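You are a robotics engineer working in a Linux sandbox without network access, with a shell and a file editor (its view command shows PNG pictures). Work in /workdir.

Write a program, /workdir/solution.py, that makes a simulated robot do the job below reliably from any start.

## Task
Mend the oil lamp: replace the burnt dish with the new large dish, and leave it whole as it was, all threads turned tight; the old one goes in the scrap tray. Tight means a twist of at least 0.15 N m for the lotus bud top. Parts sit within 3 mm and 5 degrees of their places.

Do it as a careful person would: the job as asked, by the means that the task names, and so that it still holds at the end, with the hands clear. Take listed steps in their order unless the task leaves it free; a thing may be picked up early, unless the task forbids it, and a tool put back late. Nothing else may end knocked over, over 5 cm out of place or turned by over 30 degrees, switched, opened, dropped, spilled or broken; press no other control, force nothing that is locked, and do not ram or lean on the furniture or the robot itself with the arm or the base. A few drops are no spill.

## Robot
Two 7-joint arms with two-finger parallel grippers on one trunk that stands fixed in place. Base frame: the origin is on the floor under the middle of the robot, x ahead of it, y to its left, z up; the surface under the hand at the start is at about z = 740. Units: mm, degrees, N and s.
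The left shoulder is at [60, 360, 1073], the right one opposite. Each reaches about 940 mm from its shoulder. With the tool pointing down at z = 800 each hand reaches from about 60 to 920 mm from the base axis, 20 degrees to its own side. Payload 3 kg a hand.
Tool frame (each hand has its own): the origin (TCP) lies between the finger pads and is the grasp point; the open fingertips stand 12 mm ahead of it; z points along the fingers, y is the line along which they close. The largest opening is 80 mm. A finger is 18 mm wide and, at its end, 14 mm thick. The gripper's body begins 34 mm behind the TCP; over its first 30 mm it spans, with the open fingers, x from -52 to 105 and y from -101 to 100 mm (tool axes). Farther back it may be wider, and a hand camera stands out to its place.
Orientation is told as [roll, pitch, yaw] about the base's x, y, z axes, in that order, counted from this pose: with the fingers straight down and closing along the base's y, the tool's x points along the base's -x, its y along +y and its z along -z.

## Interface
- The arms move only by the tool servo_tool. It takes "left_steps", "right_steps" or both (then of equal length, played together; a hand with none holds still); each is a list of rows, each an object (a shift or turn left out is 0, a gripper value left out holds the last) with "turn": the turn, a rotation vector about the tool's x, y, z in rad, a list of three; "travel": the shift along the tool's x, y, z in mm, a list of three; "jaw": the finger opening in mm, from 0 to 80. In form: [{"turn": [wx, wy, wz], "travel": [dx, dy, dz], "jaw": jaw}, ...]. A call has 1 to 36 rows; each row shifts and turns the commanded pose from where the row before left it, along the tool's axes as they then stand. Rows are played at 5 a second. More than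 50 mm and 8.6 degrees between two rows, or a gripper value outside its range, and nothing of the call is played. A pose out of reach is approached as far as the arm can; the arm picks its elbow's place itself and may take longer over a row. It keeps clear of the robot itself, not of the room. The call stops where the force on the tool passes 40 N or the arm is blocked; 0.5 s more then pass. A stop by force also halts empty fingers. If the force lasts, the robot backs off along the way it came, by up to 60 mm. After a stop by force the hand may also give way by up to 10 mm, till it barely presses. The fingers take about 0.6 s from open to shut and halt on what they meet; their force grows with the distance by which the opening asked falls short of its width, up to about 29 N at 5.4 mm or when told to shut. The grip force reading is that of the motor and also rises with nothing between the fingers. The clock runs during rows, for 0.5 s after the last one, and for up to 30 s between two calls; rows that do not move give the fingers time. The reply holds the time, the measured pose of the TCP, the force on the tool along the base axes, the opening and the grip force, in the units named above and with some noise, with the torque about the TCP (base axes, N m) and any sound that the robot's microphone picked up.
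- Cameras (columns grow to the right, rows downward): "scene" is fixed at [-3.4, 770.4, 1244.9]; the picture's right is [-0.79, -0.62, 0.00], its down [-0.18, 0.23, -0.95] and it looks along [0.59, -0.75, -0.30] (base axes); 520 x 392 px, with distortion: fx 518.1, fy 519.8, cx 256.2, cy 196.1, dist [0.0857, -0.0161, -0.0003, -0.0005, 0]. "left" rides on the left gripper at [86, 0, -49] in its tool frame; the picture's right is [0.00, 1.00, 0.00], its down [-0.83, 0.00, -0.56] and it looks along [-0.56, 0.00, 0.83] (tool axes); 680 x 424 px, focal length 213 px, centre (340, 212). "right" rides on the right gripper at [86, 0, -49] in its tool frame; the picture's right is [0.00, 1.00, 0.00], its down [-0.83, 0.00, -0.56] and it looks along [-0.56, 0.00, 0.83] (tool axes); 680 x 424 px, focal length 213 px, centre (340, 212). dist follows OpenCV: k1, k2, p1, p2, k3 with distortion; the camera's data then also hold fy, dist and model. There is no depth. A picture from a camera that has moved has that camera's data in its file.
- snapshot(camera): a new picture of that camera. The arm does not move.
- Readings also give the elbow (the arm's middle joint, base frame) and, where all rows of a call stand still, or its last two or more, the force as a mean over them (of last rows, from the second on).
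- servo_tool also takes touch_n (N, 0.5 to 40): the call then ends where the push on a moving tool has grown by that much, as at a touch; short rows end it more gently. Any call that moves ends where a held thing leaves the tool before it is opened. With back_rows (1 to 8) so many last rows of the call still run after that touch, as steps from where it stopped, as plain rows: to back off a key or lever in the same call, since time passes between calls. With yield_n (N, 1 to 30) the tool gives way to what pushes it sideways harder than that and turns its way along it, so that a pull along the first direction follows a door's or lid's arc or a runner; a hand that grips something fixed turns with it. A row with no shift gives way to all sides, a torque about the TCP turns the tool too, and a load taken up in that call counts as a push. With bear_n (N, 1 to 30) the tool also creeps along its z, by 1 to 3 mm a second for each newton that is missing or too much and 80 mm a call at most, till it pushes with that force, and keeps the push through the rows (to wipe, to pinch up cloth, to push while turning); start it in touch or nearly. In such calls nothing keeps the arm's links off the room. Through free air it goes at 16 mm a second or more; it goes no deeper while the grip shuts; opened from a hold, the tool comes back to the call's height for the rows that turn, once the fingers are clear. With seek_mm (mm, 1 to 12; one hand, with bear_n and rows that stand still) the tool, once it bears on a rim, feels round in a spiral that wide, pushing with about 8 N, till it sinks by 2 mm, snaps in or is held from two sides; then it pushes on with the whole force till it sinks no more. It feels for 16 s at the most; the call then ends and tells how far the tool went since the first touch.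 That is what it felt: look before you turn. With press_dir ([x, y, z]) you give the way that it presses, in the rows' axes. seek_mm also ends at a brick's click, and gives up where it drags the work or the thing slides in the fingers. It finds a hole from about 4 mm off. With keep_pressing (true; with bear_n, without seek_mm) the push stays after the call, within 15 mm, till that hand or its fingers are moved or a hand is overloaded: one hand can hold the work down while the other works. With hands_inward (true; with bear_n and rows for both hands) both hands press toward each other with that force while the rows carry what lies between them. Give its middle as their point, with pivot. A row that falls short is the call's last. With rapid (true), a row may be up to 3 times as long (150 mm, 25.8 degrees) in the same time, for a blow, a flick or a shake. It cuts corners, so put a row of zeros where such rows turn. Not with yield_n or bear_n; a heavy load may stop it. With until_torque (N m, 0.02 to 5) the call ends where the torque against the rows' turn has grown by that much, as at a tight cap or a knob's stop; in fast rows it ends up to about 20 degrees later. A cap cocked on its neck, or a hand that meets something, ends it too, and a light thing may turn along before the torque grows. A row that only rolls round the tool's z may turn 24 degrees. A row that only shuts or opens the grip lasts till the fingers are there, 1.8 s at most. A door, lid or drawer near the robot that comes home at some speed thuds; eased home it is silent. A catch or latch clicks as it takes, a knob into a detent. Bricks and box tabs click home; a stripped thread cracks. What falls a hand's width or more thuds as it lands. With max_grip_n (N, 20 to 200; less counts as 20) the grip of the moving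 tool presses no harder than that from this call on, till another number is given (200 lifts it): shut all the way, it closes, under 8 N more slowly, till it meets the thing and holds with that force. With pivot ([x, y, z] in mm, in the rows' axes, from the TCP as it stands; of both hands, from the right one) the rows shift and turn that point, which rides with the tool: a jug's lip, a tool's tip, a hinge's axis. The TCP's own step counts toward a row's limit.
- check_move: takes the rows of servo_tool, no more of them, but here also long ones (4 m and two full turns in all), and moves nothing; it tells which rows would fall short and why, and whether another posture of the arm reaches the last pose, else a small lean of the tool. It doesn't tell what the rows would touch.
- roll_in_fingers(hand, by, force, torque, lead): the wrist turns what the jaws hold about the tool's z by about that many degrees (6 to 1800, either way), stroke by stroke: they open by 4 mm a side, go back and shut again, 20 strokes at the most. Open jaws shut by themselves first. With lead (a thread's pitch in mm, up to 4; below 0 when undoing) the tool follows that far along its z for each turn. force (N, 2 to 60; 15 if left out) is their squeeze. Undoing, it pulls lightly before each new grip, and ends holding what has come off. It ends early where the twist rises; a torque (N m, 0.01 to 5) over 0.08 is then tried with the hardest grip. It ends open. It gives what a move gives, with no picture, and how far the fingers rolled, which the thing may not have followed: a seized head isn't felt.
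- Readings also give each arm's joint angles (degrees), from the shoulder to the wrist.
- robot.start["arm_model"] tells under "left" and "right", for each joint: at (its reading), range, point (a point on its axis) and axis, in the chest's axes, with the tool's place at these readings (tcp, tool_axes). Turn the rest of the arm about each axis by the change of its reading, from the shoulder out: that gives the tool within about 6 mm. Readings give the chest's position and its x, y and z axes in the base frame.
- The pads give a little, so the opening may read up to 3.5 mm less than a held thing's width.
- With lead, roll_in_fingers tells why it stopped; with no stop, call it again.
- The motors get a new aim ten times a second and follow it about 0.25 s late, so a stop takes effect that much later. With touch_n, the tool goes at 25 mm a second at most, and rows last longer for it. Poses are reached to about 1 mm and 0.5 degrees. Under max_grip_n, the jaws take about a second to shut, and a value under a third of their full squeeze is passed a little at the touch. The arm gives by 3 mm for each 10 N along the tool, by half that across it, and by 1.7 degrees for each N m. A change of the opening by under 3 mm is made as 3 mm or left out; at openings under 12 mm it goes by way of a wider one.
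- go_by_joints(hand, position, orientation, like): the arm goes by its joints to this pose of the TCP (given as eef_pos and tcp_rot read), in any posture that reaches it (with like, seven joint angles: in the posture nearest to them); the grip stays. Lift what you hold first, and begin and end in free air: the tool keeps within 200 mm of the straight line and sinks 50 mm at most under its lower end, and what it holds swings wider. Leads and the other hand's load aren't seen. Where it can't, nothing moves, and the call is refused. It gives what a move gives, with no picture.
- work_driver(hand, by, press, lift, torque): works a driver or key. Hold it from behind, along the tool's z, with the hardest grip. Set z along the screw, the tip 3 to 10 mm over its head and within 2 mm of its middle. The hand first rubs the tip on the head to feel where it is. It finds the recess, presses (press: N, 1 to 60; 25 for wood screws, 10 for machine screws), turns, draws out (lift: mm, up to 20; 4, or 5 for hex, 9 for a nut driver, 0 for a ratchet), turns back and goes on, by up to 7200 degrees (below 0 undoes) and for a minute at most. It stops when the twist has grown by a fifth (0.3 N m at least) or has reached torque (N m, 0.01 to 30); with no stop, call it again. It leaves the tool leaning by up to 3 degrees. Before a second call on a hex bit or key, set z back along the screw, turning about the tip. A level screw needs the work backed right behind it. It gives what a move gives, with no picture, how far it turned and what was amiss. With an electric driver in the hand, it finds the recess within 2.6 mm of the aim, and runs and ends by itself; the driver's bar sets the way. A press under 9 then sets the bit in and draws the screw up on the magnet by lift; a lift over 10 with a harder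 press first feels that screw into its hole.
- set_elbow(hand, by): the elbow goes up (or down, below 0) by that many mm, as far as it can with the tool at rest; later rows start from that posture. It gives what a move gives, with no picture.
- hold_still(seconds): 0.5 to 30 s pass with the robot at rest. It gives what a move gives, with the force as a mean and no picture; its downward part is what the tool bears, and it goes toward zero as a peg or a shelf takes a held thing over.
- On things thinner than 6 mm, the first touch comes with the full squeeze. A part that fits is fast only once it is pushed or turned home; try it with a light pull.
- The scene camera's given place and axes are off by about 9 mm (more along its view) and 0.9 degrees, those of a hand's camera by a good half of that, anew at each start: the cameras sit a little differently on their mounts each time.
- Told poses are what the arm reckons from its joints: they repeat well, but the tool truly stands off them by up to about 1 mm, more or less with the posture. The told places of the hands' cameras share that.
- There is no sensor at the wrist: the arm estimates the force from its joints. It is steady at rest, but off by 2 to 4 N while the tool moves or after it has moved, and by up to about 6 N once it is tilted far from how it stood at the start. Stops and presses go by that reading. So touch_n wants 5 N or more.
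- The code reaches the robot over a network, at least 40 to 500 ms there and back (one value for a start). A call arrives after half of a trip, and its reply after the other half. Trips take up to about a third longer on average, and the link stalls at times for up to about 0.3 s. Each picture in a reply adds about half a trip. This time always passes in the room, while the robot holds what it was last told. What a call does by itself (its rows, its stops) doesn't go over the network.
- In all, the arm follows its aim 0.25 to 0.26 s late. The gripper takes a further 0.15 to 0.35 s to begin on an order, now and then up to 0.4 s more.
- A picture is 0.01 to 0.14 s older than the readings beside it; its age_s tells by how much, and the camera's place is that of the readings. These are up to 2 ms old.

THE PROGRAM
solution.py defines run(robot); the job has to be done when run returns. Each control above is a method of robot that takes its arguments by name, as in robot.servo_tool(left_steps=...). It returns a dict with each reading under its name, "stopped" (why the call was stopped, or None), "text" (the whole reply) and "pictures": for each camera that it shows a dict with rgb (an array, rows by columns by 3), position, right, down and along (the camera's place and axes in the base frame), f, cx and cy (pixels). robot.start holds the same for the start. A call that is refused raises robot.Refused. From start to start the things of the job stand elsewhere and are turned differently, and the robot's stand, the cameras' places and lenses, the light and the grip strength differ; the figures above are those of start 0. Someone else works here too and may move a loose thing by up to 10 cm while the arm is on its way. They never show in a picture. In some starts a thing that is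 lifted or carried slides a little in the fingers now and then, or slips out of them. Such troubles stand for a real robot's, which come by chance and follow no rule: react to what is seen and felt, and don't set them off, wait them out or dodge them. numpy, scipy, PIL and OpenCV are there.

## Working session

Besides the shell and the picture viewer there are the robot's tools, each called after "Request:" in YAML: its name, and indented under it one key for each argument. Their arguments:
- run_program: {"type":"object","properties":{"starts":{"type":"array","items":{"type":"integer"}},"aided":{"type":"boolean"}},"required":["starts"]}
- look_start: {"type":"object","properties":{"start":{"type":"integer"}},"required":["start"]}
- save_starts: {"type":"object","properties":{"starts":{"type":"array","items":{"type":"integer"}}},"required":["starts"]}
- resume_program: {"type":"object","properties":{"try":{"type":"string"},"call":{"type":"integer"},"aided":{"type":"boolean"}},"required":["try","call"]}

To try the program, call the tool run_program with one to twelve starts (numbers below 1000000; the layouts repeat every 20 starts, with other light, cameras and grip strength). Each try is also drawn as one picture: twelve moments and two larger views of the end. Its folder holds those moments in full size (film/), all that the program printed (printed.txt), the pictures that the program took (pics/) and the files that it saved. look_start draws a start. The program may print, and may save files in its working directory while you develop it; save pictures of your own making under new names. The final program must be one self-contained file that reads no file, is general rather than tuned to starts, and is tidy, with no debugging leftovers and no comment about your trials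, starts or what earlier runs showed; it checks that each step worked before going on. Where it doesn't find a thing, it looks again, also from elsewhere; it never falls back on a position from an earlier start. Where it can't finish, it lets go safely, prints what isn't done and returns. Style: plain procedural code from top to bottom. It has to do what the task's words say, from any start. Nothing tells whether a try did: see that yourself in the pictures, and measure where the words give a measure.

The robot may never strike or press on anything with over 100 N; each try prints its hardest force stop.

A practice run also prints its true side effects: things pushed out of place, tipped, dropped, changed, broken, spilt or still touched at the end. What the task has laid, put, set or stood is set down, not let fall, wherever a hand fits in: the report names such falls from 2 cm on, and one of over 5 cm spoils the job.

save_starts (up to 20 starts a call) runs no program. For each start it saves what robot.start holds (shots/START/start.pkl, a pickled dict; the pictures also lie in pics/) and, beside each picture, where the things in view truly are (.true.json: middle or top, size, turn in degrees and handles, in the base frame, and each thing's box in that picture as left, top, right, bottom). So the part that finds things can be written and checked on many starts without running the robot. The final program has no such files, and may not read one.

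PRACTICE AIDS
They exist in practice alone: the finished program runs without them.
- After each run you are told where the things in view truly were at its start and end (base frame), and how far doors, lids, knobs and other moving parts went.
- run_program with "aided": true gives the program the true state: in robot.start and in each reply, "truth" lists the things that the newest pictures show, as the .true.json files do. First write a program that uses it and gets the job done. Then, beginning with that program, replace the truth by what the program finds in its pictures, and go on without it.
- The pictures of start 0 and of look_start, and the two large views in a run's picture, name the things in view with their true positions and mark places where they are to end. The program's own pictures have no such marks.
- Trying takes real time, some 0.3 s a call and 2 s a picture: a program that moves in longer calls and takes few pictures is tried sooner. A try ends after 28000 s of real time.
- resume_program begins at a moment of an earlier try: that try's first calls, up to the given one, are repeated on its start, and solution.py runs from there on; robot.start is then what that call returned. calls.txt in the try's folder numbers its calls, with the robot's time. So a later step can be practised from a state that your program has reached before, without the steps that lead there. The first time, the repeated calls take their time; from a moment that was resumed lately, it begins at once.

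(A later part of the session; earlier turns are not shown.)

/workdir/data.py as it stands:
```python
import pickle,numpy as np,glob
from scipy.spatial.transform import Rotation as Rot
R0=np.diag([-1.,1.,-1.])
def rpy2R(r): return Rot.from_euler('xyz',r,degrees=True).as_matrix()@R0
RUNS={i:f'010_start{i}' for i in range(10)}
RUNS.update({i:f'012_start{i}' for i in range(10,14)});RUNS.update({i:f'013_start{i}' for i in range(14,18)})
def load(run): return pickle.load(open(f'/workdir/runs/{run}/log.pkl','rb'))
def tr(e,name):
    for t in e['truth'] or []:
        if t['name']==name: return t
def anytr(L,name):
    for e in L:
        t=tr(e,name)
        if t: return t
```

```bash
cd /workdir; cat src/c_job.py; cat src/z_dev.py
```

```text
# ---------------------------------------------------------------- finding things

def past_held(view):
    if not ARM["held"]:
        return view
    return masked(view, [pixels for _, _, pixels in outlines(view, ARM["held"], *held_pose(view["tool"]))], 5)


def views_round(place):
    """Gathers views, first from three sides of the place and then from all along the table."""
    views = []
    sides = [place[:2] + offset for offset in ((0, 190), (-130, 20), (130, 20))]
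    for spot in sides + [(600, -60), (430, -60), (430, 200), (680, 200), (560, 440)]:
        angle, reach = outward(spot), np.clip(apart(np.array(spot), SHOULDER), 360, 720)
        travel((at(SHOULDER, 1040) + reach * spin(angle)[:, 0], tilted(angle + 275, 30)))
        views.append(past_held(look()))
        yield views


def look_around(name):
    """Looks for a thing that is not where it was."""
    for views in views_round(THINGS[name][0] if name in THINGS else at((520, 0), TABLE)):
        if locate(name, views):
            return
    raise Stuck(f"the {name} is nowhere to be seen")


def has_stayed(name, view, slack):
    """Looks the thing up again; tells whether it is within slack mm of where it was, and tipped as it was."""
    before = THINGS[name]
    if name in STRAYS:
        STRAYS[name].append(view)
        pose, score = best_rest(name, STRAYS[name], [at(middle_of(name, before), floor_of(name))])
        THINGS[name] = pose if score > SURE else before
    elif not locate(name, [view]):
        look_around(name)
        return False
    turned = abs(before[1][:, 2] @ THINGS[name][1][:, 2]) < 0.9
    return np.linalg.norm(middle_of(name, THINGS[name]) - middle_of(name, before)) < slack and not turned


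def survey():
    """Parks the right hand, calibrates the camera, maps the table and finds the things of the job."""
    start, pictures = measured("right"), [ARM["now"]["pictures"]["left"]]
    (place, axes), (camera, camera_axes) = measured(), told_camera(pictures[0])
    EYE["mount"] = axes.T @ (camera - place), axes.T @ camera_axes
    poses = [(start[0] + t * ((330, -500, 1180) - start[0]), start[1]) for t in np.linspace(0, 1, 17)[1:]]
    ARM["now"] = ARM["robot"].servo_tool(right_steps=rows_through(start, poses))
    for y, azimuth, lean in ((330, 180, 0), (300, 225, 20), (300, 270, 40), (-40, 270, 40), (100, 300, 40)):
        travel((np.array([520.0, y, 1130]), tilted(azimuth, lean)), jaw=None if gap() > 75 else 80)
        pictures.append(ARM["robot"].snapshot(camera="left")["pictures"]["left"])
    calibrate(pictures)
    views = [make_view(picture, 80) for picture in pictures]
    map_table(views)
    ON_ROD.update({name: lift for name, lift in SEATS.items() if name != "large"})
    for name in ("lamp", "tray", "large"):
        if not locate(name, views):
            look_around(name)


def refine_camera():
    """Rolls the hand round the top: the lamp seems to circle by what is left of the camera's error."""
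    places, frames = [], []
    for side in (252, 132, 12):
        roll_to(side)
        if not has_stayed("lamp", look(), 5):
            raise Mishap("the lamp has moved")
        places.append(THINGS["lamp"][0])
        frames.append(measured()[1])
    middle = np.mean(places, axis=0)
    error = np.mean([axes.T @ (place - middle) for place, axes in zip(places, frames)], axis=0)
    EYE.update(shift=EYE["shift"] - EYE["mount"][1].T @ error, refined=True)
    THINGS["lamp"] = middle, THINGS["lamp"][1]


def bowl_spots():
    dishes = [dish for dish in DISHES if dish in ON_ROD or dish in THINGS]
    return [pose_of(dish)[0] + PLATE * UP + radius * spin(angle)[:, 0]
            for dish in dishes for radius in range(26, int(RADIUS[dish]) - 15, 14) for angle in range(0, 360, 30)]


def misses_at(name, place):
    return sum(part == name and np.linalg.norm(tool[0] - place) < 20 for part, tool in ARM["missed"])


def find_fallen(name):
    """Looks for a lost part on the rod, on the table and in the dishes. One on the rod is taken again, to be sure."""
    under, lift = list(ON_ROD.items())[-1]
    seat = THINGS["lamp"][0] + seat_of(name) * UP, THINGS["lamp"][1]
    may_sit = lift + HEIGHT[under] == SEATS[name] and apart(LOST[name], seat[0]) < 80
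    for views in views_round(LOST[name]):
        if len(views) not in (3, 5, 8):
            continue
        guesses = [(seat, max(ranked_fits(name, views, [seat], [], (2,))[0][1], SEEN + 0.01))] if may_sit else []
        guesses.append(best_rest(name, views, likely_spots(name, views)))
        if name in RESTS and max(map(score_of, guesses)) < SURE:
            guesses.append(best_rest(name, views, bowl_spots()))
        pose, score = max(((pose, score - 0.12 * misses_at(name, middle_of(name, pose))) for pose, score in guesses if pose),
                          key=score_of, default=(None, 0))
        if score > SURE:
            break
    if score < SEEN:
        raise Stuck(f"the {name} is nowhere to be seen")
    del LOST[name]
    if pose is seat:
        ON_ROD[name] = seat_of(name)
        take(name)
    else:
        THINGS[name], STRAYS[name] = pose, views


# ---------------------------------------------------------------- taking and laying down

def held_pose(tool):
    offset, turn = ARM["hold"]
    return tool[0] + tool[1] @ offset, tool[1] @ turn


def note_hold(tool, pose):
    ARM["hold"] = tool[1].T @ (pose[0] - tool[0]), tool[1].T @ pose[1]


def laying(name, turn):
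    """How to lay down a part with these axes in the tool's frame: the hand's lean, and how far that is from standing."""
    leans = np.arange(-26, 49)
    upward = np.sin(np.radians(leans)) * turn[0, 2] - np.cos(np.radians(leans)) * turn[2, 2]
    tilts = np.degrees(np.arccos(np.clip(np.abs(upward) if name in ("bead", "spool") else upward, -1, 1)))
    costs = np.min([np.abs(tilts - rest) + 0.27 * rest for rest in RESTS.get(name, [0])], axis=0)
    return leans[costs.argmin()], costs.min()


def tool_for(place, yaw):
    """The tool pose that lays the held part down at this place and yaw."""
    name, (offset, turn) = ARM["held"], ARM["hold"]
    axes = tilted(yaw, laying(name, turn)[0]) if ARM["askew"] else spin(yaw) @ turn.T
    return over(TABLE, place - lowest_point(name, axes @ turn) * UP - axes @ offset, axes)


def over(floor, place, axes):
    """The tool pose, raised if its fingertips would meet the floor."""
    return at(place, max(place[2], floor + 1 + 12 * abs(axes[2, 2]) + 9 * abs(axes[2, 0]))), axes


def stands(name):
    return tilt_of(pose_of(name)[1]) < 20


def grip_place(name):
    place, axes = pose_of(name)
    return place + (GRIPS[name][0] if stands(name) else HEIGHT[name] / 2) * axes[:, 2]


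def floor_of(name):
    place, axes = pose_of(name)
    return place[2] + lowest_point(name, axes)


def grip_pose(name, axes):
    return over(floor_of(name), grip_place(name), axes)


def grip_options(name):
    """The ways to take a part, with their cost. A fallen part is best taken so that the hand can stand it up."""
    place, axes = pose_of(name)
    usual = GRIPS[name][2]
    if stands(name):
        turns = [(6 * (lean != usual), tilted(outward(place) + side, lean))
                 for lean in ([usual] if name in ON_ROD else LEANS) for side in range(30, 325, 7)]
    else:
        heading = math.degrees(math.atan2(axes[1, 2], axes[0, 2]))
        turns = [tilted(heading + side, lean) for side in range(0, 360, 10) for lean in LEANS]
        turns = [(laying(name, turn.T @ axes)[1], abs(turn[:, 1] @ axes[:, 2]), turn) for turn in turns]
        turns = [(cost / 5 + 6 * (cost > 20) + 10 * skew, turn) for cost, skew, turn in turns]
    missed = [tool[1] for part, tool in ARM["missed"] if part == name]
    return [(cost + 3 * sum(np.trace(turn.T @ other) > 2.7 for other in missed), grip_pose(name, turn)) for cost, turn in turns]


def reach_for(name):
    """Brings the open fingers round the part, looking again on the way in case it was moved."""
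    thing = "lamp" if name in ON_ROD else name
    for _ in range(5):
        grip = choose(grip_options(name), thing)
        if grip is None:
            STRAYS.setdefault(name, [])
            raise Mishap(f"the hand has no room to take the {name}")
        axes = grip[1]
        hover = raised(grip, travel_height() if apart(grip[0], THINGS["lamp"][0]) < 110 else grip[0][2] + 65)
        travel(hover, jaw=(HEIGHT["top"] if name == "top" and name in STRAYS else GRIPS[name][1]) + 14)
        if not has_stayed(thing, look(), 6):
            continue
        grip = grip_pose(name, axes)
        move([raised(grip, hover[0][2] - 10), raised(grip, grip[0][2] + 35)], 13)
        if feel(grip[0][2], 12):
            ARM["missed"].append((name, grip))
            raise Mishap(f"the fingers meet something on their way to the {name}")
        if has_stayed(thing, look(), 4):
            if np.linalg.norm(grip_pose(name, axes)[0] - measured()[0]) > 1.2:
                move([grip_pose(name, axes)])
            return
    raise Mishap(f"the {name} does not stay where it is seen")


def close_on(name, **options):
    opening = gap()
    servo([{"jaw": 0}], **options)
    if holds() and (name not in ON_ROD or abs(gap() - GRIPS[name][1]) < 4):
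        return
    ARM["missed"].append((name, ARM["aim"]))
    if not holds():
        lose(name, pose_of(name)[0])
    servo([{"jaw": opening}])
    raise Mishap(f"the fingers missed the {name}")


def forget(name):
    for places in (ON_ROD, THINGS, STRAYS):
        places.pop(name, None)


def lose(name, place):
    forget(name)
    LOST[name], ARM["held"] = place, None


def take(name):
    """Grips the part and lifts it off the rod, or holds it where it lies."""
    reach_for(name)
    on_rod = name in ON_ROD
    if name == "top" and on_rod:
        pose = unscrew()
    else:
        close_on(name)
        pose = pose_of(name)
    tool = measured()
    across = tool[1][:, 1]
    note_hold(tool, (pose[0] - across * (across @ (middle_of(name, pose) - tool[0])), pose[1]))
    in_bowl = not on_rod and floor_of(name) > TABLE + TRAY_FLOOR + 1
    ARM.update(held=name, askew=in_bowl or not stands(name) or abs(gap() - GRIPS[name][1]) > 4)
    forget(name)
    if on_rod:
        move([raised(ARM["aim"], TRAVEL_HEIGHT + 5)], 20)


def check_hold(view):
    """Makes sure that the part is still held, and follows it if it has slid. Tells whether it has."""
    name, tool = ARM["held"], view["tool"]
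    if not holds():
        raise Mishap(f"the {name} slipped out")
    if ARM["askew"]:
        return False
    before = held_pose(tool)
    x, y, z = tool[1].T
    spins = [np.r_[0, 0, 0, before[1][:, 2]]] if SHAPES[name][2] else []
    swing = 2 * np.r_[np.cross(np.radians(y), before[0] - tool[0]), y]
    slides = [np.r_[way, 0, 0, 0] for way in ([x, z] if spins else [z if lean_of(tool[1]) < 20 else 0.5 * x + 0.87 * z])]
    found = fit([view], name, before, np.array(slides + spins))
    swung = fit([view], name, before, np.array(slides + spins + [swing]))
    pose, score = swung if swung[1] > found[1] + 0.12 and name != "bead" else found
    slid = score > SURE and (np.linalg.norm(pose[0] - before[0]) > 3 or tilt_of(before[1].T @ pose[1]) > 6)
    if score > SURE:
        note_hold(tool, pose if slid else (before[0], before[1] @ spin(yaw_of(before[1].T @ pose[1]))))
    ARM["askew"] = slid and laying(name, ARM["hold"][1])[1] > 3
    return slid


def open_after_slip():
    """Opens the fingers. If they have shut on the rod and may have lifted the lamp, it is set down first."""
    if gap() > 3:
        feel(ARM["aim"][0][2] - 30)
    servo([{"jaw": 40}])


def let_go():
    move([raised(ARM["aim"], ARM["aim"][0][2] + 1)], loaded=True)
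    servo([{"jaw": gap() + 12}])
    ARM["held"] = None


def free_spots(name):
    """Places on bare wood for the part, with their cost: near the lamp, but out of the way of later steps."""
    spots = GRID[::5, ::5].reshape(-1, 2)
    radius = RADIUS[name]
    spots = spots[(cells(MAP["room"], spots) > radius + 15) & (cells(MAP["inside"], spots) > radius + 45)]
    cost = apart(spots, THINGS["lamp"][0]) / 80
    for other, (place, _) in THINGS.items():
        space = apart(spots, place) - radius - RADIUS[other] * (1.4 if other == "tray" else 1)
        wanted = 130 if other == "large" else 70 if other in ("lamp", "tray") else 60
        cost += np.clip(wanted - space, 0, None) / 15 + 99 * (space < 45)
    return [(cost[i], at(spots[i], TABLE)) for i in np.argsort(cost)[:120] if cost[i] < 50]


def is_bare(view, place, radius):
    """Looks whether the wood is still bare round this place, and strikes it off the map if not."""
    near = apart(GRID, place) < radius + 12
    other = from_above([dict(view, other=view["colours"].max(axis=2, keepdims=True).repeat(2, axis=2))], "other", TABLE)
    if (other[near][:, 0] > 0.5).mean() < 0.12:
        return True
    MAP["room"][apart(GRID, place) < 50] = 0
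    return False


def goal_options(name, goal):
    if goal == "rod":
        place, axes = THINGS["lamp"]
        yaws = yaw_of(axes) + np.arange(0, 360, 72 if SHAPES[name][2] else 8)
        return [(0, tool_for(place + seat_of(name) * UP, yaw)) for yaw in yaws]
    if goal == "tray":
        return [(0, tool_for(THINGS["tray"][0] + TRAY_FLOOR * UP, yaw)) for yaw in range(0, 360, 8)]
    spots = free_spots(name)
    return [(cost, tool_for(spot, yaw)) for cost, spot in spots for yaw in range(0, 360, 20)]


def carry_to(name, goal):
    """Carries the part to a view of its goal. Returns the tool pose that puts it there."""
    thing = {"rod": "lamp", "tray": "tray"}.get(goal)
    for attempt in range(6):
        tool = choose(goal_options(name, goal), "lamp" if goal == "rod" else None, peek=goal != "table")
        if tool is None:
            break
        place, axes = held_pose(tool)
        place[2] += lowest_point(name, axes)
        travel(standoff(tool) if thing else raised(tool, tool[0][2] + 60))
        view, known = look(), THINGS.get(thing)
        slid = check_hold(view)
        if not (has_stayed(thing, past_held(view), 3 if goal == "rod" else 6) if thing else is_bare(past_held(view), place, RADIUS[name])):
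            continue
        if goal == "rod":
            THINGS["lamp"] = known
        if ARM["askew"] and not slid:
            return tool_for(place, yaw_of(tool[1]) + 180)
        if not slid or attempt > 1 and not ARM["askew"]:
            return tool_for(place, yaw_of(axes))
    ARM["askew"] = True
    raise Mishap(f"the hand finds no way to bring the {name} to the {goal}")


def set_down(name, goal):
    """Lowers the part to the table or the tray till it stands, lets go, and looks that it does."""
    tool = carry_to(name, goal)
    place, axes = held_pose(tool)
    move([raised(tool, ARM["aim"][0][2]), raised(tool, tool[0][2] + 40)])
    if not feel(TABLE) or not holds():
        raise Mishap(f"nothing bears the {name}")
    if measured()[0][2] > tool[0][2] + 14:
        MAP["room"][apart(GRID, place) < 60] = 0
        raise Mishap(f"something lies under the {name}")
    let_go()
    if ARM["askew"]:
        return lose(name, place)
    THINGS[name] = at(place, TABLE + TRAY_FLOOR * (goal == "tray")), spin(yaw_of(axes))
    move([raised(ARM["aim"], tool[0][2] + 65)], 25)
    has_stayed(name, look(), 5)


def lies_in_tray(name):
    return name in THINGS and in_tray(middle_of(name, THINGS[name]), RADIUS[name] - 16)


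def held_for_rod(name):
    offset, turn = ARM["hold"]
    lean, height = lean_of(turn.T), -offset @ turn[:, 2]
    upright = name == "bead" or abs(lean - GRIPS[name][2]) < 7
    return upright and -3 < height - GRIPS[name][0] < 9 and not ARM["askew"]


def slide_onto_rod(name, tool):
    """Lowers the part over the rod, feeling for the hole wherever it catches, till it sits."""
    seat = tool[0][2]
    mouth = seat - seat_of(name) + ROD_END
    move([raised(tool, TRAVEL_HEIGHT), raised(tool, mouth + 9)], 30)
    force = 6
    for width in (2, 3, 4, 5, 0):
        if not feel(seat - 8, force) or not holds() or apart(measured()[0], tool[0]) > 6:
            break
        if measured()[0][2] < seat + (2.5 if name == "top" else 8):
            return
        if measured()[0][2] < mouth - 8:
            force += 3
        elif width:
            servo([{}] * 3, bear_n=4, seek_mm=width, press_dir=(ARM["aim"][1].T @ -UP).tolist())
            ARM["aim"] = measured()
    ARM["askew"] = True
    raise Mishap(f"the {name} does not go down the rod")


def sits_right(name):
    """Looks whether a dish on the rod is turned as the old ones were."""
    tool = ARM["aim"]
    move([raised(tool, TRAVEL_HEIGHT), standoff(tool)], 30)
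    lift = ON_ROD.pop(name)
    place, axes = THINGS["lamp"]
    pose, score = fit([look()], name, (place + lift * UP, axes), SLIDE_AND_SPIN)
    ON_ROD[name] = lift
    return score < SEEN or abs(yaw_of(axes.T @ pose[1])) < 3.5


def put_on_rod(name):
    """Puts the held part on the rod; one that is not held right for that is laid down to be taken anew."""
    tool = carry_to(name, "rod") if held_for_rod(name) else None
    if not held_for_rod(name):
        return set_down(name, "table")
    slide_onto_rod(name, tool)
    if name == "top":
        start_thread()
    else:
        let_go()
        ON_ROD[name] = seat_of(name)
    if SHAPES[name][2] and not sits_right(name):
        take(name)


# ---------------------------------------------------------------- the thread

def centre_on_top(side):
    """Opens the hand, rolls it to this bearing and centres it on the top."""
    roll_to(side, GRIPS["top"][1] + 10 if holds() else None, grip_place("top"))
    if not has_stayed("lamp", look(), 6):
        raise Mishap("the lamp has moved")
    if apart(grip_place("top"), measured()[0]) > 0.9:
        move([(grip_place("top"), ARM["aim"][1])], loaded=True)


def turn_top(side, press=0.0, **options):
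    """Turns the gripped top to this bearing. Pressing down by so many mm keeps the foot from turning along."""
    ON_ROD["top"] -= roll_to(side, None, ARM["aim"][0] - press * UP, **options) / 360 * PITCH


def unscrew():
    """Turns the top off stroke by stroke, till a light pull lifts it. Returns its pose."""
    if not EYE.get("refined"):
        refine_camera()
    for _ in range(18):
        centre_on_top(12)
        close_on("top")
        if ON_ROD["top"] <= SEATS["top"]:
            turn_top(72, 3)
            turn_top(275, -2)
        elif ON_ROD["top"] != seat_of("top"):
            turn_top(275)
        if ON_ROD["top"] == seat_of("top") or ON_ROD["top"] > seat_of("top") + 0.4 * PITCH:
            ON_ROD["top"], height = seat_of("top") - 0.1 * PITCH, ARM["aim"][0][2]
            base = at(measured()[0], TABLE + seat_of("top"))
            if not feel(height + 8, 6) and holds():
                return base + 8 * UP, np.eye(3)
            move([raised(ARM["aim"], height)], loaded=True)
    raise Stuck("the top does not come off its thread")


def start_thread():
    ARM["held"] = None
    ON_ROD["top"] = seat_of("top")
    turn_top(12, 2)


def twist_let_go():
    """The twist that the top bears, read as the change of torque when the fingers open."""
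    held = ARM["robot"].hold_still(seconds=0.5)["left_wrist_torque"][2]
    servo([{"jaw": GRIPS["top"][1] + 10}])
    return held - ARM["robot"].hold_still(seconds=0.5)["left_wrist_torque"][2]


def screw_tight():
    """Runs the top down its thread, then turns it on in short steps as far as it goes.

    It goes no farther when the fingers slip or the foot turns along; both take more than the twist asked for.
    """
    if np.linalg.norm(grip_place("top") - measured()[0]) > 8:
        reach_for("top")
    twists, foot = [], None
    for _ in range(45):
        to_go = (ON_ROD["top"] - SEATS["top"]) / PITCH * 360 + TIGHT / TWIST_PER_DEGREE
        step = min(to_go, 263) if not twists else 7 if len(twists) < 5 or max(twists[-2:]) > TIGHT / 2 else 20
        centre_on_top(275 if bearing(ARM["aim"]) - step < 11 else bearing(ARM["aim"]))
        dragged = len(twists) > 2 and yaw_of(THINGS["lamp"][1].T @ foot) > 2
        if dragged or len(twists) > 4 and np.median(twists[-5:]) > 0.75 * TIGHT:
            print(f"The top is tight; after the last steps it still bore up to {max(twists[-3:]):.2f} N m")
            ARM["tight"] = True
            return
        foot = foot if twists else THINGS["lamp"][1]
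        close_on("top", max_grip_n=32)
        turn_top(bearing(ARM["aim"]) - step, 2.5)
        if twists or to_go < 264:
            twists.append(twist_let_go())
    raise Stuck("the top does not get tight")


# ---------------------------------------------------------------- the job

def next_step():
    """The part that has to move next and where to, or None when all are in their places.

    A stray part comes first; the lamp is taken apart as far as the hand needs room for it.
    """
    stack, strays = list(ON_ROD), [name for name in STRAYS if name in THINGS]
    in_order = stack == WHOLE[:len(stack)]
    wanted = WHOLE[len(stack)] if in_order and stack != WHOLE else None
    if ARM["held"]:
        name = ARM["held"]
    elif strays or not in_order:
        name = next((name for name in strays if choose(grip_options(name), name)), stack[-1])
    else:
        name = wanted if lies_in_tray("burnt") else "burnt"
    if name == "stem":
        raise Stuck(f"the hand has no room to take the {strays[0]}")
    return name and (name, "tray" if name == "burnt" else "rod" if name == wanted and not strays else "table")


def last_look():
    """Looks that the lamp stands whole and that the burnt dish still lies in the tray."""
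    for name in ("lamp", "tray"):
        place = THINGS[name][0]
        travel((at(place - 110 * spin(outward(place) + 275)[:, 0], 1010), tilted(outward(place) + 275, 30)))
        view = look()
        has_stayed(name, view, 5)
    has_stayed("burnt", view, 5)
    return lies_in_tray("burnt")


def mend():
    """Does step after step; after a mishap the next step follows from where the parts then are."""
    mishaps = 0
    for _ in range(7 * PATIENCE):
        try:
            for name in list(LOST):
                find_fallen(name)
            step = next_step()
            if step and not ARM["held"]:
                take(step[0])
            elif step and step[1] == "rod":
                put_on_rod(step[0])
            elif step:
                set_down(*step)
            elif not ARM["tight"]:
                screw_tight()
            elif last_look():
                return
        except Mishap as mishap:
            print(f"Mishap: {mishap}")
            if ARM["held"] and not holds():
                lose(ARM["held"], held_pose(measured())[0])
                open_after_slip()
            mishaps += 1
            if mishaps > PATIENCE:
                break
    raise Stuck("too much has gone wrong")


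def withdraw():
    """Lays down what is still held and takes the hand clear."""
    try:
        if ARM["held"] and holds():
            set_down(ARM["held"], "table")
    except (Mishap, Stuck, ARM["robot"].Refused) as trouble:
        print(f"Letting go where the hand is: {trouble}")
        if ARM["held"]:
            feel(TABLE)
    try:
        move([raised(ARM["aim"], 1080)], 30, jaw=45)
    except (Mishap, ARM["robot"].Refused) as trouble:
        print(f"The hand is not clear: {trouble}")


def run(robot):
    for state in (ARM, EYE, MAP, THINGS, ON_ROD, LOST, STRAYS):
        state.clear()
    ARM.update(robot=robot, now=robot.start, held=None, tight=False, missed=[])
    ARM["aim"] = measured()
    try:
        survey()
        mend()
    except (Stuck, Mishap, robot.Refused) as trouble:
        undone = [f"the {name} is not on the lamp" for name in WHOLE[3:] if name not in ON_ROD]
        undone += ["the top is not tight"] * (not ARM["tight"])
        undone += ["the burnt dish is not in the tray"] * (not lies_in_tray("burnt"))
        print(f"Stopped, as {trouble}. Not done: {', '.join(undone) or 'the last look'}.")
    withdraw()


# ================================================================ development logging
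import pickle, time, traceback
_LOG, _OUT = [], []
_run = run
def _p(*a):
    _OUT[0].write(f"{ARM.get('now', {}).get('clock', 0):6.1f} " + " ".join(str(x) for x in a) + "\n"); _OUT[0].flush()
INJECT, SEED = 0.22, 0
if INJECT: PATIENCE = 16
_PLAN, _WAY = {}, [0]
def _plan(start):
    rng = np.random.default_rng(int(abs(start["left_eef_pos"][0] * 1e4 + start["right_eef_pos"][1] * 10)) + SEED)
    _PLAN.clear()
    for name in ("top", "bead", "small", "spool", "burnt", "large"):
        for where in ("rod", "table"):
            chance = INJECT * (2 if name in RESTS else 0.6)
            _PLAN[name, where] = [round(rng.uniform(25, 60) if rng.random() < 0.8 else rng.uniform(60, 300)) for _ in range(2) if rng.random() < chance]
    _p("plan", {k[0] + "/" + k[1]: v for k, v in _PLAN.items() if v})
def _inject(kw):
    if not ARM.get("held"):
        _WAY[:] = [0, "rod" if ARM.get("aim") and ARM["aim"][0][2] > 800 else "table"]; return False
    key = ARM["held"], _WAY[1]
    if not _PLAN[key] or len(kw) > 1: return False
    for i, row in enumerate(kw["left_steps"]):
        d = np.linalg.norm(row.get("travel", 0))
        if _WAY[0] + d > _PLAN[key][0]:
            t = (_PLAN[key].pop(0) - _WAY[0]) / d
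            kw["left_steps"] = kw["left_steps"][:i] + [{k: (np.array(v) * t).tolist() for k, v in row.items()}, {"jaw": gap() + 9}, {}, {}]
            return True
        _WAY[0] += d
class _Proxy:
    def __init__(self, robot): self.r, self.start, self.Refused = robot, robot.start, robot.Refused; _LOG.append(("start", {}, {k: v for k, v in robot.start.items() if k != "pictures"}))
    def __getattr__(self, name):
        def call(**kw):
            slip = name == "servo_tool" and _inject(kw)
            r = getattr(self.r, name)(**kw)
            if slip:
                r = self.r.servo_tool(left_steps=[{"jaw": 0}, {}]); r["stopped"] = f"injected slip of {ARM['held']} at {r['left_eef_pos']}"
            _LOG.append((name, kw, {k: v for k, v in r.items() if k != "pictures"}))
            if name == "snapshot": ARM["truth"] = r.get("truth")
            if name == "check_move" and "fall short:" in r["text"]: _p("  check", r["text"][:150])
            if name == "servo_tool" and r["stopped"] and "as much as was asked" not in r["stopped"]: _p("  STOP", r["stopped"])
            return r
        return call
_NAMES = dict(lamp="oil lamp foot", large="large dish", burnt="burnt dish", small="small dish", spool="lamp spool", bead="red enamel bead", top="lotus bud top", tray="scrap")
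def _err(name, pose):
    t = [t for t in ARM.get("truth") or [] if t["name"] == _NAMES[name]]
    if not t: return f"{np.round(pose[0], 1)} yaw {yaw_of(pose[1]):.1f}"
    t = t[0]; off = {"large": 5.9, "burnt": 5.9, "small": 3.9}.get(name, 0); a = math.radians(t["yaw"] - 90)
    c = np.array(t.get("centre", t.get("top")), float) - off * np.array([math.cos(a), math.sin(a), 0])
    mid = pose[0] + pose[1][:, 2] * {"lamp": 90, "tray": 4}.get(name, HEIGHT.get(name, 0) / 2)
    return f"err {np.round(mid - c, 1).tolist()} yaw {(yaw_of(pose[1]) - t['yaw'] + 90 + 36) % 72 - 36:.1f} tilt {math.degrees(math.acos(min(1, pose[1][2, 2]))):.1f}/{t.get('tilt')}"
def _wrap(name, after=None):
    f = globals()[name]
    def g(*a, **k):
        try: r = f(*a, **k)
        except (Mishap, Stuck) as e:
            _p(name, "RAISED", str(e)[:90]); raise
        try:
            if after: after(r, *a, **k)
        except Exception as e: _p("LOGERR", name, repr(e))
        return r
    globals()[name] = g
def _pose(p): return "None" if p is None else f"{np.round(p[0], 1).tolist()} b{bearing(p):.0f} l{lean_of(p[1]):.0f}"
_FIT = [None]
_FITS = []
_wrap("fit", lambda r, *a, **k: (_FIT.__setitem__(0, r), _FITS.append(r)))
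def _score(p): return max([s for q, s in _FITS[-30:] if q is p] or [0])
_wrap("locate", lambda r, n, v: _p("  locate", n, r, f"s{_score(THINGS.get(n)):.2f}", _err(n, THINGS[n]) if r else ""))
_wrap("check_hold", lambda r, v: _p("  hold", "SLID" * bool(r), f"s{_FITS[-2][1]:.2f}/{_FITS[-1][1]:.2f} fit", _err(ARM["held"], _FITS[-2][0]), "| kept", _err(ARM["held"], held_pose(v["tool"])), "gap", gap()))
_wrap("choose", lambda r, *a, **k: _p("  choose", _pose(r)))
_wrap("feel", lambda r, h, *a: _p("  feel", r, round(h, 1), ARM["now"]["left_eef_pos"], ARM["now"]["left_wrist_force"]))
_wrap("twist_let_go", lambda r: _p("  twist", round(r, 2), "past", round((169 - ON_ROD["top"]) * 360), "grip", _GRIP[0], "true", [t["yaw"] for t in ARM.get("truth") or [] if t["name"] in (_NAMES["lamp"], _NAMES["top"])]))
_GRIP = [0]
_wrap("close_on", lambda r, n, **k: _GRIP.__setitem__(0, ARM["now"]["left_grasp_force"]))
_wrap("sits_right", lambda r, n: _p("  sits", r, f"s{_FIT[0][1]:.2f}", _err(n, _FIT[0][0]), f"rel {yaw_of(THINGS['lamp'][1].T @ _FIT[0][0][1]):.1f}"))
_wrap("take", lambda r, n: _p("took", n, "call", len(_LOG) - 1))
_wrap("set_down", lambda r, *a: _p("LAID", *a, "call", len(_LOG) - 1))
_wrap("put_on_rod", lambda r, *a: _p("PUT", *a, "call", len(_LOG) - 1))
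_wrap("is_bare", lambda r, *a: r or _p("  not bare"))
_wrap("best_rest", lambda r, n, v, sp: _p("  fallen", n, len(v), len(sp), f"s{r[1]:.2f}", r[0] and _err(n, r[0]), [(t.get("centre"), t.get("tilt")) for t in ARM.get("truth") or [] if t["name"] == _NAMES[n]]))
_wrap("screw_tight"); _wrap("find_fallen", lambda r, n: _p("found", n, n in ON_ROD, "call", len(_LOG) - 1))
def run(robot):
    _LOG.clear(); _OUT[:] = [open("out.txt", "w")]
    _plan(robot.start)
    try: _run(_Proxy(robot))
    except Exception:
        _p(traceback.format_exc()); print(traceback.format_exc()[-600:])
    finally:
        if not hasattr(type(robot), "mock"): pickle.dump(_LOG, open("log.pkl", "wb"))
```

```bash
cd /workdir; pkill -f mock.py; ls -la /tmp/out*.txt /tmp/m1 /tmp/m2; grep -n "" /tmp/out1.txt | sed -n 30,110p | cut -c1-170
```

```text
-rw-r--r-- 1 agent agent  7759 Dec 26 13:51 /tmp/out.txt
-rw-r--r-- 1 agent agent  9606 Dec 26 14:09 /tmp/out0.txt
-rw-r--r-- 1 agent agent  5103 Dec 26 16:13 /tmp/out1.txt
-rw-r--r-- 1 agent agent  8274 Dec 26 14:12 /tmp/out10.txt
-rw-r--r-- 1 agent agent  8270 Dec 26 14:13 /tmp/out11.txt
-rw-r--r-- 1 agent agent 13454 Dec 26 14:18 /tmp/out12.txt
-rw-r--r-- 1 agent agent 34826 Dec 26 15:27 /tmp/out2.txt
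-rw-r--r-- 1 agent agent 14742 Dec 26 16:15 /tmp/out3.txt
-rw-r--r-- 1 agent agent 10713 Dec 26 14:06 /tmp/out4.txt
-rw-r--r-- 1 agent agent 18066 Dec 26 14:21 /tmp/out5.txt
-rw-r--r-- 1 agent agent 10936 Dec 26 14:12 /tmp/out6.txt
-rw-r--r-- 1 agent agent  8385 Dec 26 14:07 /tmp/out7.txt
-rw-r--r-- 1 agent agent  4385 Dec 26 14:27 /tmp/out8.txt
-rw-r--r-- 1 agent agent  8502 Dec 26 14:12 /tmp/out9.txt

/tmp/m1:
total 24
drwxr-xr-x  2 agent agent  4096 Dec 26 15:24 .
drwxrwxrwt 12 root  root   4096 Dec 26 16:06 ..
-rw-r--r--  1 agent agent 14742 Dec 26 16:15 out.txt

/tmp/m2:
total 40
drwxr-xr-x  2 agent agent  4096 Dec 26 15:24 .
drwxrwxrwt 12 root  root   4096 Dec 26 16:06 ..
-rw-r--r--  1 agent agent 25817 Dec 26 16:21 out.txt
30: 127.2   choose [523.0, 137.0, 904.0] b247 l0
31: 130.6   locate lamp True s0.88 [523. 137. 740.] yaw 30.0
32: 134.5   feel False 904.0 [523.0, 137.0, 904.0] [0, 0, 0]
33: 134.5   locate lamp True s0.88 [523. 137. 740.] yaw 30.0
34: 138.0 took bead call 79
35: 138.0   choose [700.0, 140.0, 753.0] b250 l0
36: 138.0   STOP injected slip of bead at [562.0, 137.7, 968.9]
37: 142.0 set_down RAISED injected slip of bead at [562.0, 137.7, 968.9]
38: 151.0   fallen bead 3 4 s0.00 None []
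39: 151.0   fallen bead 3 60 s0.87 [560.6 124.4 832.4] yaw 142.2 []
40: 151.0 found bead False call 88
41: 151.0   choose None
42: 151.0   choose None
43: 151.0   choose [523.0, 137.0, 892.0] b275 l40
44: 154.2   locate lamp True s0.89 [523. 137. 740.] yaw 30.0
45: 158.3   feel False 892.0 [523.0, 137.0, 892.0] [0, 0, 0]
46: 158.3   locate lamp True s0.89 [523. 137. 740.] yaw 30.0
47: 161.8 took small call 96
48: 161.8   choose [680.0, 220.0, 769.0] b272 l40
49: 161.8   STOP injected slip of small at [680.0, 220.0, 955.6]
50: 166.6 set_down RAISED injected slip of small at [680.0, 220.0, 955.6]
51: 174.8   fallen small 3 4 s0.87 [662.1 233.2 740. ] yaw -12.8 []
52: 174.8 found small False call 105
53: 174.8   choose None
54: 174.8   choose None
55: 174.8   choose [662.1, 233.2, 769.0] b275 l40
56: 174.8   choose [662.1, 233.2, 769.0] b275 l40
57: 178.4   fallen small 4 1 s0.88 [662.1 233.2 740. ] yaw -12.8 []
58: 182.3   feel False 769.0 [662.1, 233.2, 769.0] [0, 0, 0]
59: 182.3   fallen small 5 1 s0.87 [662.1 233.2 740. ] yaw 59.2 []
60: 184.1 took small call 113
61: 184.1   choose [680.0, 220.0, 769.0] b277 l40
62: 187.2   hold  s0.87/0.87 fit [680. 220. 800.] yaw 60.0 | kept [680. 220. 800.] yaw 60.1 gap 23
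63: 191.2   feel True 740.0 [680.0, 220.0, 769.0] [0, 0, 0]
64: 195.3   locate small True s0.87 [680. 220. 740.] yaw 60.0
65: 195.3 LAID small table call 122
66: 195.3   choose None
67: 195.3   choose None
68: 195.3   choose None
69: 195.3 take RAISED the hand has no room to take the spool
70: 195.3   choose None
71: 195.3   choose None
72: 195.3   choose None
73: 195.3 take RAISED the hand has no room to take the spool
74: 195.3   choose None
75: 195.3   choose None
76: 195.3   choose None
77: 195.3 take RAISED the hand has no room to take the spool
78: 195.3   choose None
79: 195.3   choose None
80: 195.3   choose None
81: 195.3 take RAISED the hand has no room to take the spool
82: 195.3   choose None
83: 195.3   choose None
84: 195.3   choose None
85: 195.3 take RAISED the hand has no room to take the spool
86: 195.3   choose None
87: 195.3   choose None
88: 195.3   choose None
89: 195.3 take RAISED the hand has no room to take the spool
90: 195.3   choose None
91: 195.3   choose None
92: 195.3   choose None
93: 195.3 take RAISED the hand has no room to take the spool
94: 195.3   choose None
95: 195.3   choose None
96: 195.3   choose None
97: 195.3 take RAISED the hand has no room to take the spool
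98: 195.3   choose None
99: 195.3   choose None
100: 195.3   choose None
101: 195.3 take RAISED the hand has no room to take the spool
102: 195.3   choose None
103: 195.3   choose None
104: 195.3   choose None
105: 195.3 take RAISED the hand has no room to take the spool
106: 195.3   choose None
107: 195.3   choose None
108: 195.3   choose None
109: 195.3 take RAISED the hand has no room to take the spool
110: 195.3   choose None
```

```bash
cd /workdir; cat mock.py
```

```text
import sys,pickle,math,json,glob,time,numpy as np,cv2,importlib.util
from scipy.spatial.transform import Rotation as Rot
import data,kin
spec=importlib.util.spec_from_file_location('sol','/workdir/solution.py');M=importlib.util.module_from_spec(spec);spec.loader.exec_module(M)
_mv=M.make_view;_cal=M.calibrate;_map=M.map_table
apart=M.apart
class Mock:
    mock = 1
    class Refused(Exception): pass
    def __init__(s,lay,seed=0,events=()):
        s.rng=np.random.default_rng(seed);s.events=list(events)
        s.L=L=data.load(data.RUNS[lay]);s.V=[e for e in L if e['cam']=='left' and e['tag'] in('start','survey')][:6]
        S=s.V[0]['S'];s.p=np.array(S['left_eef_pos']);s.R=data.rpy2R(S['left_tcp_rot']);s.q=np.radians(S['left_joint angles']);s.S=S
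        c,C=M.told_camera(s.V[0]['pic']);s.mount=(s.R.T@(c-s.p),s.R.T@C)
        g=lambda n:data.anytr(L,n)
        s.T={'lamp':(M.at(g('oil lamp foot')['centre'],740),M.spin(g('oil lamp foot')['yaw']-90)),'tray':(M.at(g('scrap')['top'],740),M.spin(g('scrap')['yaw']))}
        t=g('large dish');a=np.radians(t['yaw']-90);s.T['large']=(M.at(np.array(t['centre'][:2])-5.9*np.array([np.cos(a),np.sin(a)]),740),M.spin(t['yaw']-90))
        s.rod={n:h for n,h in M.SEATS.items() if n!='large'};s.yaw={}
        s.gap=80.;s.held=None;s.t=0;s.n=0;s.thread=0.;s.worst=(99,);s.minm=(99,)
        s.start=dict(s.reply(),pictures={'left':s.V[0]['pic']})
        def cal(p):
            _cal([e['pic'] for e in s.V]);s.sv=[_mv(e['pic'],80) for e in s.V];M.EYE.update(shift=np.zeros(3),turn=np.eye(3))
        M.calibrate=cal;M.map_table=lambda v:_map(s.sv)
        def mv(pic,gap):
            v=_mv(pic,gap)
            if 'mock' in pic:
                P=[]
                for st,pose in pic['mock']: P+=M.outlines(v,st[0][0],*pose)
                v['colours']=0.7*M.draw(P,np.s_[0:424,0:680])
            return v
        M.make_view=mv
    def reply(s,stopped=None):
        r=Rot.from_matrix(s.R@np.diag([-1,1,-1])).as_euler('xyz',degrees=True)
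        tw=np.clip((-s.thread)*0.0035,0,0.3) if s.held=='top' and 'top' in s.rod else 0
        return dict(clock=s.t,left_eef_pos=s.p.round(1).tolist(),left_tcp_rot=r.round(1).tolist(),left_finger_gap=s.gap,left_grasp_force=30 if s.held else 0,left_wrist_force=[0,0,0],left_wrist_torque=[0,0,tw+s.rng.normal()*.012],right_eef_pos=s.S['right_eef_pos'],right_tcp_rot=s.S['right_tcp_rot'],stopped=stopped,text='')
    def pose(s,n):
        if n==s.held and n not in s.rod: return s.p+s.R@s.hold[0],s.R@s.hold[1]
        if n in s.rod: return s.T['lamp'][0]+M.UP*s.rod[n],s.yaw.get(n,s.T['lamp'][1])
        return s.T[n]
    def snapshot(s,camera):
        s.t+=.3;C=s.R@s.mount[1];pic=dict(s.V[0]['pic'],position=s.p+s.R@s.mount[0],right=C[:,0],down=C[:,1],along=C[:,2])
        names=[n for n in s.T if n!='lamp']+list(s.rod)+([s.held] if s.held and s.held not in s.rod else [])
        pic['mock']=sorted([([(n,0)],s.pose(n)) for n in names],key=lambda x:x[1][0][2]-(x[0][0][0]=='tray'))
        return dict(pictures={'left':pic},stopped=None,text='')
    def hold_still(s,seconds): s.t+=seconds+.2;return s.reply()
    def check_move(s,left_steps):
        s.t+=.2;p,R,q=s.p.copy(),s.R.copy(),s.q.copy()
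        for i,r in enumerate(left_steps):
            p=p+R@r['travel'];R=R@Rot.from_rotvec(r['turn']).as_matrix();q,err,m,_=kin.ik(q,p,R,14)
            if err>3: return {'text':f'left hand would fall short: row {i}/{len(left_steps)} j{m.argmin()+1} {m.min():.0f} err {err:.0f} {M._pose((p,R))} {np.degrees(q).round()}','left hand would fall short':'row 1'}
        return {'text':'ok'}
    def support(s):
        pl,ax=s.pose(s.held);d=np.linalg.norm((pl-s.T['lamp'][0])[:2])
        if d<3: return pl[2]-740-(175 if s.held=='top' else M.SEATS[s.held])
        low=min((pl+ax@[r*math.cos(a),r*math.sin(a),z])[2] for z,r in M.SHAPES[s.held][1] for a in M.ROUND[::3])
        return low-(744 if np.abs(s.T['tray'][1].T@(pl-s.T['tray'][0]))[:2].max()<70 else 740)
    def release(s):
        n=s.held
        if n not in s.rod:
            pl,ax=s.pose(n);h=s.support()
            if h>3: print('   fall',n,round(h))
            if h>20 and not (apart(pl,s.T['lamp'][0])<3 and (pl[2]<920 or s.rng.random()<.3)):
                spot=M.at(pl+s.rng.normal(size=3)*15,740);tip=0 if n in('small','large','burnt') or s.rng.random()<.4 else s.rng.choice(M.RESTS[n][1:])
                if apart(pl,s.T['lamp'][0])<75:
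                    dishes=[d for d in('small','burnt','large') if d in s.rod];u=M.spin(s.rng.uniform(0,360))[:,0]
                    if dishes and n in('top','bead','spool') and s.rng.random()<.7:
                        d=s.rng.choice(dishes);spot=s.T['lamp'][0]+(s.rod[d]+9)*M.UP+u*(25 if d=='small' else s.rng.uniform(25,38))
                    else: spot=s.T['lamp'][0]+u*(M.RADIUS[n]+s.rng.uniform(60,120))
                s.T[n]=M.resting(n,spot,tip,s.rng.uniform(0,360));print('   ->',(spot-s.T['lamp'][0]).round(),tip);s.held=None;return
            if np.linalg.norm((pl-s.T['lamp'][0])[:2])<3: s.rod[n]=175 if n=='top' else M.SEATS[n];s.yaw[n]=M.spin(M.yaw_of(ax))
            else: s.T[n]=(M.at(M.middle_of(n,(pl,ax)),744 if np.abs(s.T['tray'][1].T@(pl-s.T['tray'][0]))[:2].max()<70 else 740),M.spin(M.yaw_of(ax))) if (ax[2,2] if n=='top' else abs(ax[2,2]))>.9 else M.resting(n,M.at(M.middle_of(n,(pl,ax)),740),126 if n=='top' and ax[2,2]<-.15 else M.RESTS[n][1],math.degrees(math.atan2(ax[1,2],ax[0,2])))
        s.held=None
    def clearance(s):
        P=s.p+M.HAND@s.R.T
        for n in list(s.T):
            pl,ax=s.T[n]
            for part,lift in (s.rod.items() if n=='lamp' else [(n,0)]):
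                if np.linalg.norm((s.p-pl)[:2])<8 and n!='tray': continue
                loc=(P-pl)@ax
                d=np.abs(np.abs(loc[:,:2]).max(1)-82)-2 if n=='tray' else np.linalg.norm(loc[:,:2],axis=1)-M.RADIUS[part]
                c=np.maximum(d,loc[:,2]-lift-M.HEIGHT[part]).min()
                if c<s.worst[0]: s.worst=(round(c,1),part,s.p.round().tolist())
    def servo_tool(s,left_steps=None,right_steps=None,touch_n=None,until_torque=None,**k):
        s.t+=.7;s.n+=1
        if s.gap==6 and touch_n: return s.reply("as much as was asked; row's line")
        assert s.gap!=6 or 'jaw' in left_steps[0]
        if right_steps: s.t+=3;return s.reply()
        assert 1<=len(left_steps)<=36
        for r in left_steps:
            for e in list(s.events):
                out=e(s)
                if out: s.events.remove(e)
                if out=='slip': return s.reply('the held thing left the tool; the commanded pose is now the measured one')
            tr=np.array(r.get('travel',[0,0,0.]));tu=np.array(r.get('turn',[0,0,0.]));s.t+=.2 if not touch_n else np.linalg.norm(tr)/25
            assert np.linalg.norm(tr)<=50 and np.degrees(np.linalg.norm(tu))<=(8.6 if tr.any() or tu[:2].any() else 24),r
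            if 'jaw' in r:
                s.t+=.6
                if r['jaw']>0:
                    if s.held: s.release()
                    s.gap=r['jaw']
                else:
                    s.gap=6 if apart(s.p,s.T['lamp'][0])<5 and s.p[2]<920 else 0
                    for n in M.GRIPS:
                        if n in s.rod or n in s.T:
                            pl,ax=s.pose(n);d=s.R.T@(pl+ax[:,2]*M.GRIPS[n][0]-s.p)
                            if np.linalg.norm(d)<10.5:
                                s.held=n;s.gap=M.GRIPS[n][1];s.hold=(s.R.T@(pl-s.p)-[0,d[1],0],s.R.T@ax);s.T.pop(n,None)
                                if n!='top' or s.thread>2160: s.rod.pop(n,None)
                                break
            if s.held=='top' and 'top' in s.rod:
                s.thread=max(s.thread-np.degrees(tu[2]),-80);s.rod['top']=169+np.clip(s.thread,0,2160)/360
                if touch_n and (s.R@tr)[2]>0:
                    if s.thread<2160: return s.reply("as much as was asked; row's line")
                    s.hold=(s.R.T@(s.pose('top')[0]-s.p),s.hold[1]);del s.rod['top']
            elif s.held=='top' and tu[2]>0.05 and not tr.any() and s.support()<1: s.rod['top']=175;s.thread=2160-np.degrees(tu[2])
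            s.p=s.p+s.R@tr;s.R=s.R@Rot.from_rotvec(tu).as_matrix()
            s.q,err,m,_=kin.ik(s.q,s.p,s.R,8,k=.15) if tr.any() or tu.any() else (s.q,0,np.array([99]),0)
            if m.min()<s.minm[0]: s.minm=(round(m.min()),int(m.argmin())+1,s.p.round().tolist())
            if err>5: print('   short',round(err),s.p.round(),'j',m.argmin()+1,'b',round(M.bearing((s.p,s.R))))
            s.clearance()
            if s.held and s.held not in s.rod:
                h=s.support()
                if h<0 and touch_n: s.p=s.p-h*M.UP;return s.reply("as much as was asked; row's line")
                if h<-2: print('   rammed',s.held,round(h))
        return s.reply()
    def verdict(s):
        ok=list(s.rod)==['foot','rod','stem','large','spool','small','bead','top'] and s.thread<-45 and np.abs(s.T['tray'][1].T@(s.T['burnt'][0]-s.T['tray'][0]))[:2].max()<20
        return ok,[round((M.yaw_of(s.yaw[n])-M.yaw_of(s.T['lamp'][1])+36)%72-36,1) for n in('large','small') if n in s.yaw],round(s.t),s.n,s.worst,s.minm
if __name__=='__main__':
    import os;os.makedirs(f'/tmp/m{sys.argv[1]}',exist_ok=True);os.chdir(f'/tmp/m{sys.argv[1]}')
    for lay in map(int,sys.argv[1:]):
        t0=time.time();r=Mock(lay%20,lay);r.start['left_eef_pos'][0]+=lay//20*.01;M.run(r);os.system(f'cp out.txt /tmp/out{lay}.txt');print(lay,*r.verdict(),'cpu',round(time.time()-t0))
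```

```bash
cd /workdir; grep -n "LAID\|took\|PUT\|found\|RAISED\|plan" /tmp/m2/out.txt | cut -c1-150 | head -70; tail -22 /tmp/m2/out.txt | cut -c1-170
```

```text
1:   0.0 plan {'top/rod': [38], 'top/table': [34], 'bead/rod': [32], 'bead/table': [29, 41], 'small/table': [150], 'spool/rod': [50], 'spool/table': [
22: 115.2 took top call 62
25: 119.2 set_down RAISED injected slip of top at [488.3, 89.6, 969.7]
28: 127.6 found top False call 71
34: 136.5 took top call 79
38: 146.4 LAID top table call 86
40: 154.9 found top False call 92
46: 171.5 took top call 101
51: 175.9 set_down RAISED injected slip of top at [343.1, 29.9, 790.0]
53: 192.4 found top False call 113
59: 202.7 took top call 121
63: 212.6 LAID top table call 128
65: 221.3 found top False call 134
71: 231.6 took top call 142
75: 241.5 LAID top table call 149
77: 250.2 found top False call 155
83: 260.5 took top call 163
87: 270.4 LAID top table call 170
89: 279.1 found top False call 176
95: 289.4 took top call 184
99: 299.4 LAID top table call 191
101: 308.1 found top False call 197
107: 318.4 took top call 205
111: 328.3 LAID top table call 212
113: 337.0 found top False call 218
119: 347.3 took top call 226
123: 357.2 LAID top table call 233
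125: 365.9 found top False call 239
131: 376.2 took top call 247
135: 386.1 LAID top table call 254
137: 394.8 found top False call 260
143: 405.1 took top call 268
147: 415.0 LAID top table call 275
149: 423.7 found top False call 281
155: 434.0 took top call 289
159: 444.0 LAID top table call 296
161: 452.7 found top False call 302
167: 463.0 took top call 310
171: 472.9 LAID top table call 317
173: 481.6 found top False call 323
179: 491.9 took top call 331
183: 501.8 LAID top table call 338
185: 510.5 found top False call 344
191: 520.8 took top call 352
195: 530.7 LAID top table call 359
197: 539.4 found top False call 365
203: 549.7 took top call 373
207: 559.6 LAID top table call 380
209: 568.3 found top False call 386
215: 578.6 took top call 394
219: 588.6 LAID top table call 401
221: 597.3 found top False call 407
227: 607.6 took top call 415
231: 617.5 LAID top table call 422
233: 626.2 found top False call 428
239: 636.5 took top call 436
243: 646.4 LAID top table call 443
245: 655.1 found top False call 449
251: 665.4 took top call 457
255: 675.3 LAID top table call 464
257: 684.0 found top False call 470
263: 694.3 took top call 478
267: 704.2 LAID top table call 485
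269: 712.9 found top False call 491
275: 723.2 took top call 499
279: 733.0 LAID top table call 506
281: 741.7 found top False call 512
287: 752.0 took top call 520
291: 761.9 LAID top table call 527
293: 770.6 found top False call 533
1204.2   choose [355.2, 65.6, 753.0] b245 l0
1204.2   choose [355.2, 65.6, 753.0] b245 l0
1208.8   fallen top 4 1 s0.87 [340.  60. 764.] yaw 20.0 []
1212.7   feel False 753.0 [355.2, 65.5, 753.0] [0, 0, 0]
1212.7   fallen top 5 1 s0.87 [340.  60. 764.] yaw 20.0 []
1214.5 took top call 856
1214.5   choose [355.2, 65.5, 753.0] b245 l0
1217.6   hold  s0.57/0.59 fit [351.3  64.1 740. ] yaw -0.0 | kept [340.  60. 824.] yaw 19.8 gap 26.6
1221.8   feel True 740.0 [355.2, 65.5, 753.0] [0, 0, 0]
1224.4 LAID top table call 863
1233.1   fallen top 3 4 s0.87 [340.  60. 764.] yaw 19.8 []
1233.1 found top False call 869
1233.1   choose [355.2, 65.5, 753.0] b245 l0
1233.1   choose [355.2, 65.5, 753.0] b245 l0
1237.7   fallen top 4 1 s0.88 [340.  60. 764.] yaw 19.9 []
1241.6   feel False 753.0 [355.2, 65.5, 753.0] [0, 0, 0]
1241.6   fallen top 5 1 s0.87 [340.  60. 764.] yaw 19.8 []
1243.4 took top call 877
1243.4   choose [355.2, 65.5, 753.0] b245 l0
1246.5   hold  s0.57/0.58 fit [351.4  64.1 740. ] yaw -0.0 | kept [340.  60. 824.] yaw 20.0 gap 26.6
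1250.7   feel True 740.0 [355.2, 65.5, 753.0] [0, 0, 0]
1253.3 LAID top table call 884
```

```bash
cd /workdir; sed -i 's/^INJECT, SEED = .*/INJECT, SEED = 0, 0/' src/z_dev.py; ./build.sh; cat build.sh rep.sh
```

```text
1206 final.py
#!/bin/bash
cd /workdir; cat src/a_vision.py src/b_arm.py src/c_job.py > final.py
if [ "$1" = final ]; then cp final.py solution.py; else cat final.py src/z_dev.py > solution.py; fi
python -c "import solution" && wc -l final.py
#!/bin/bash
for d in runs/$1_start*; do echo "== $d"; grep -E "plan|SLID|RAISED|False s|fallen|found|not bare|Error|choose None|left the tool|sits False" $d/out.txt | grep -v "^.*put_on_rod RAISED\|take RAISED stopped\|RAISED injected" | cut -c1-${2:-150} | head -${3:-14}; done
```

```bash
cd /workdir; cat ed.py; python - <<'E'
from ed import *
import re
s=open('src/c_job.py').read()
s=s.replace("turns = [(cost / 5 + 6 * (cost > 20) + 10 * skew, turn) for cost, skew, turn in turns]","turns = [(0.7 * cost + 10 * skew, turn) for cost, skew, turn in turns]")
open('src/c_job.py','w').write(s)
E
./build.sh
```

```text
def sub(s,a,b):
    assert s.count(a)>=1,a
    return s.replace(a,b)
def cut(s,a,b,new):
    i=s.index(a);j=s.index(b,i);return s[:i]+new+s[j:]
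1206 final.py
```

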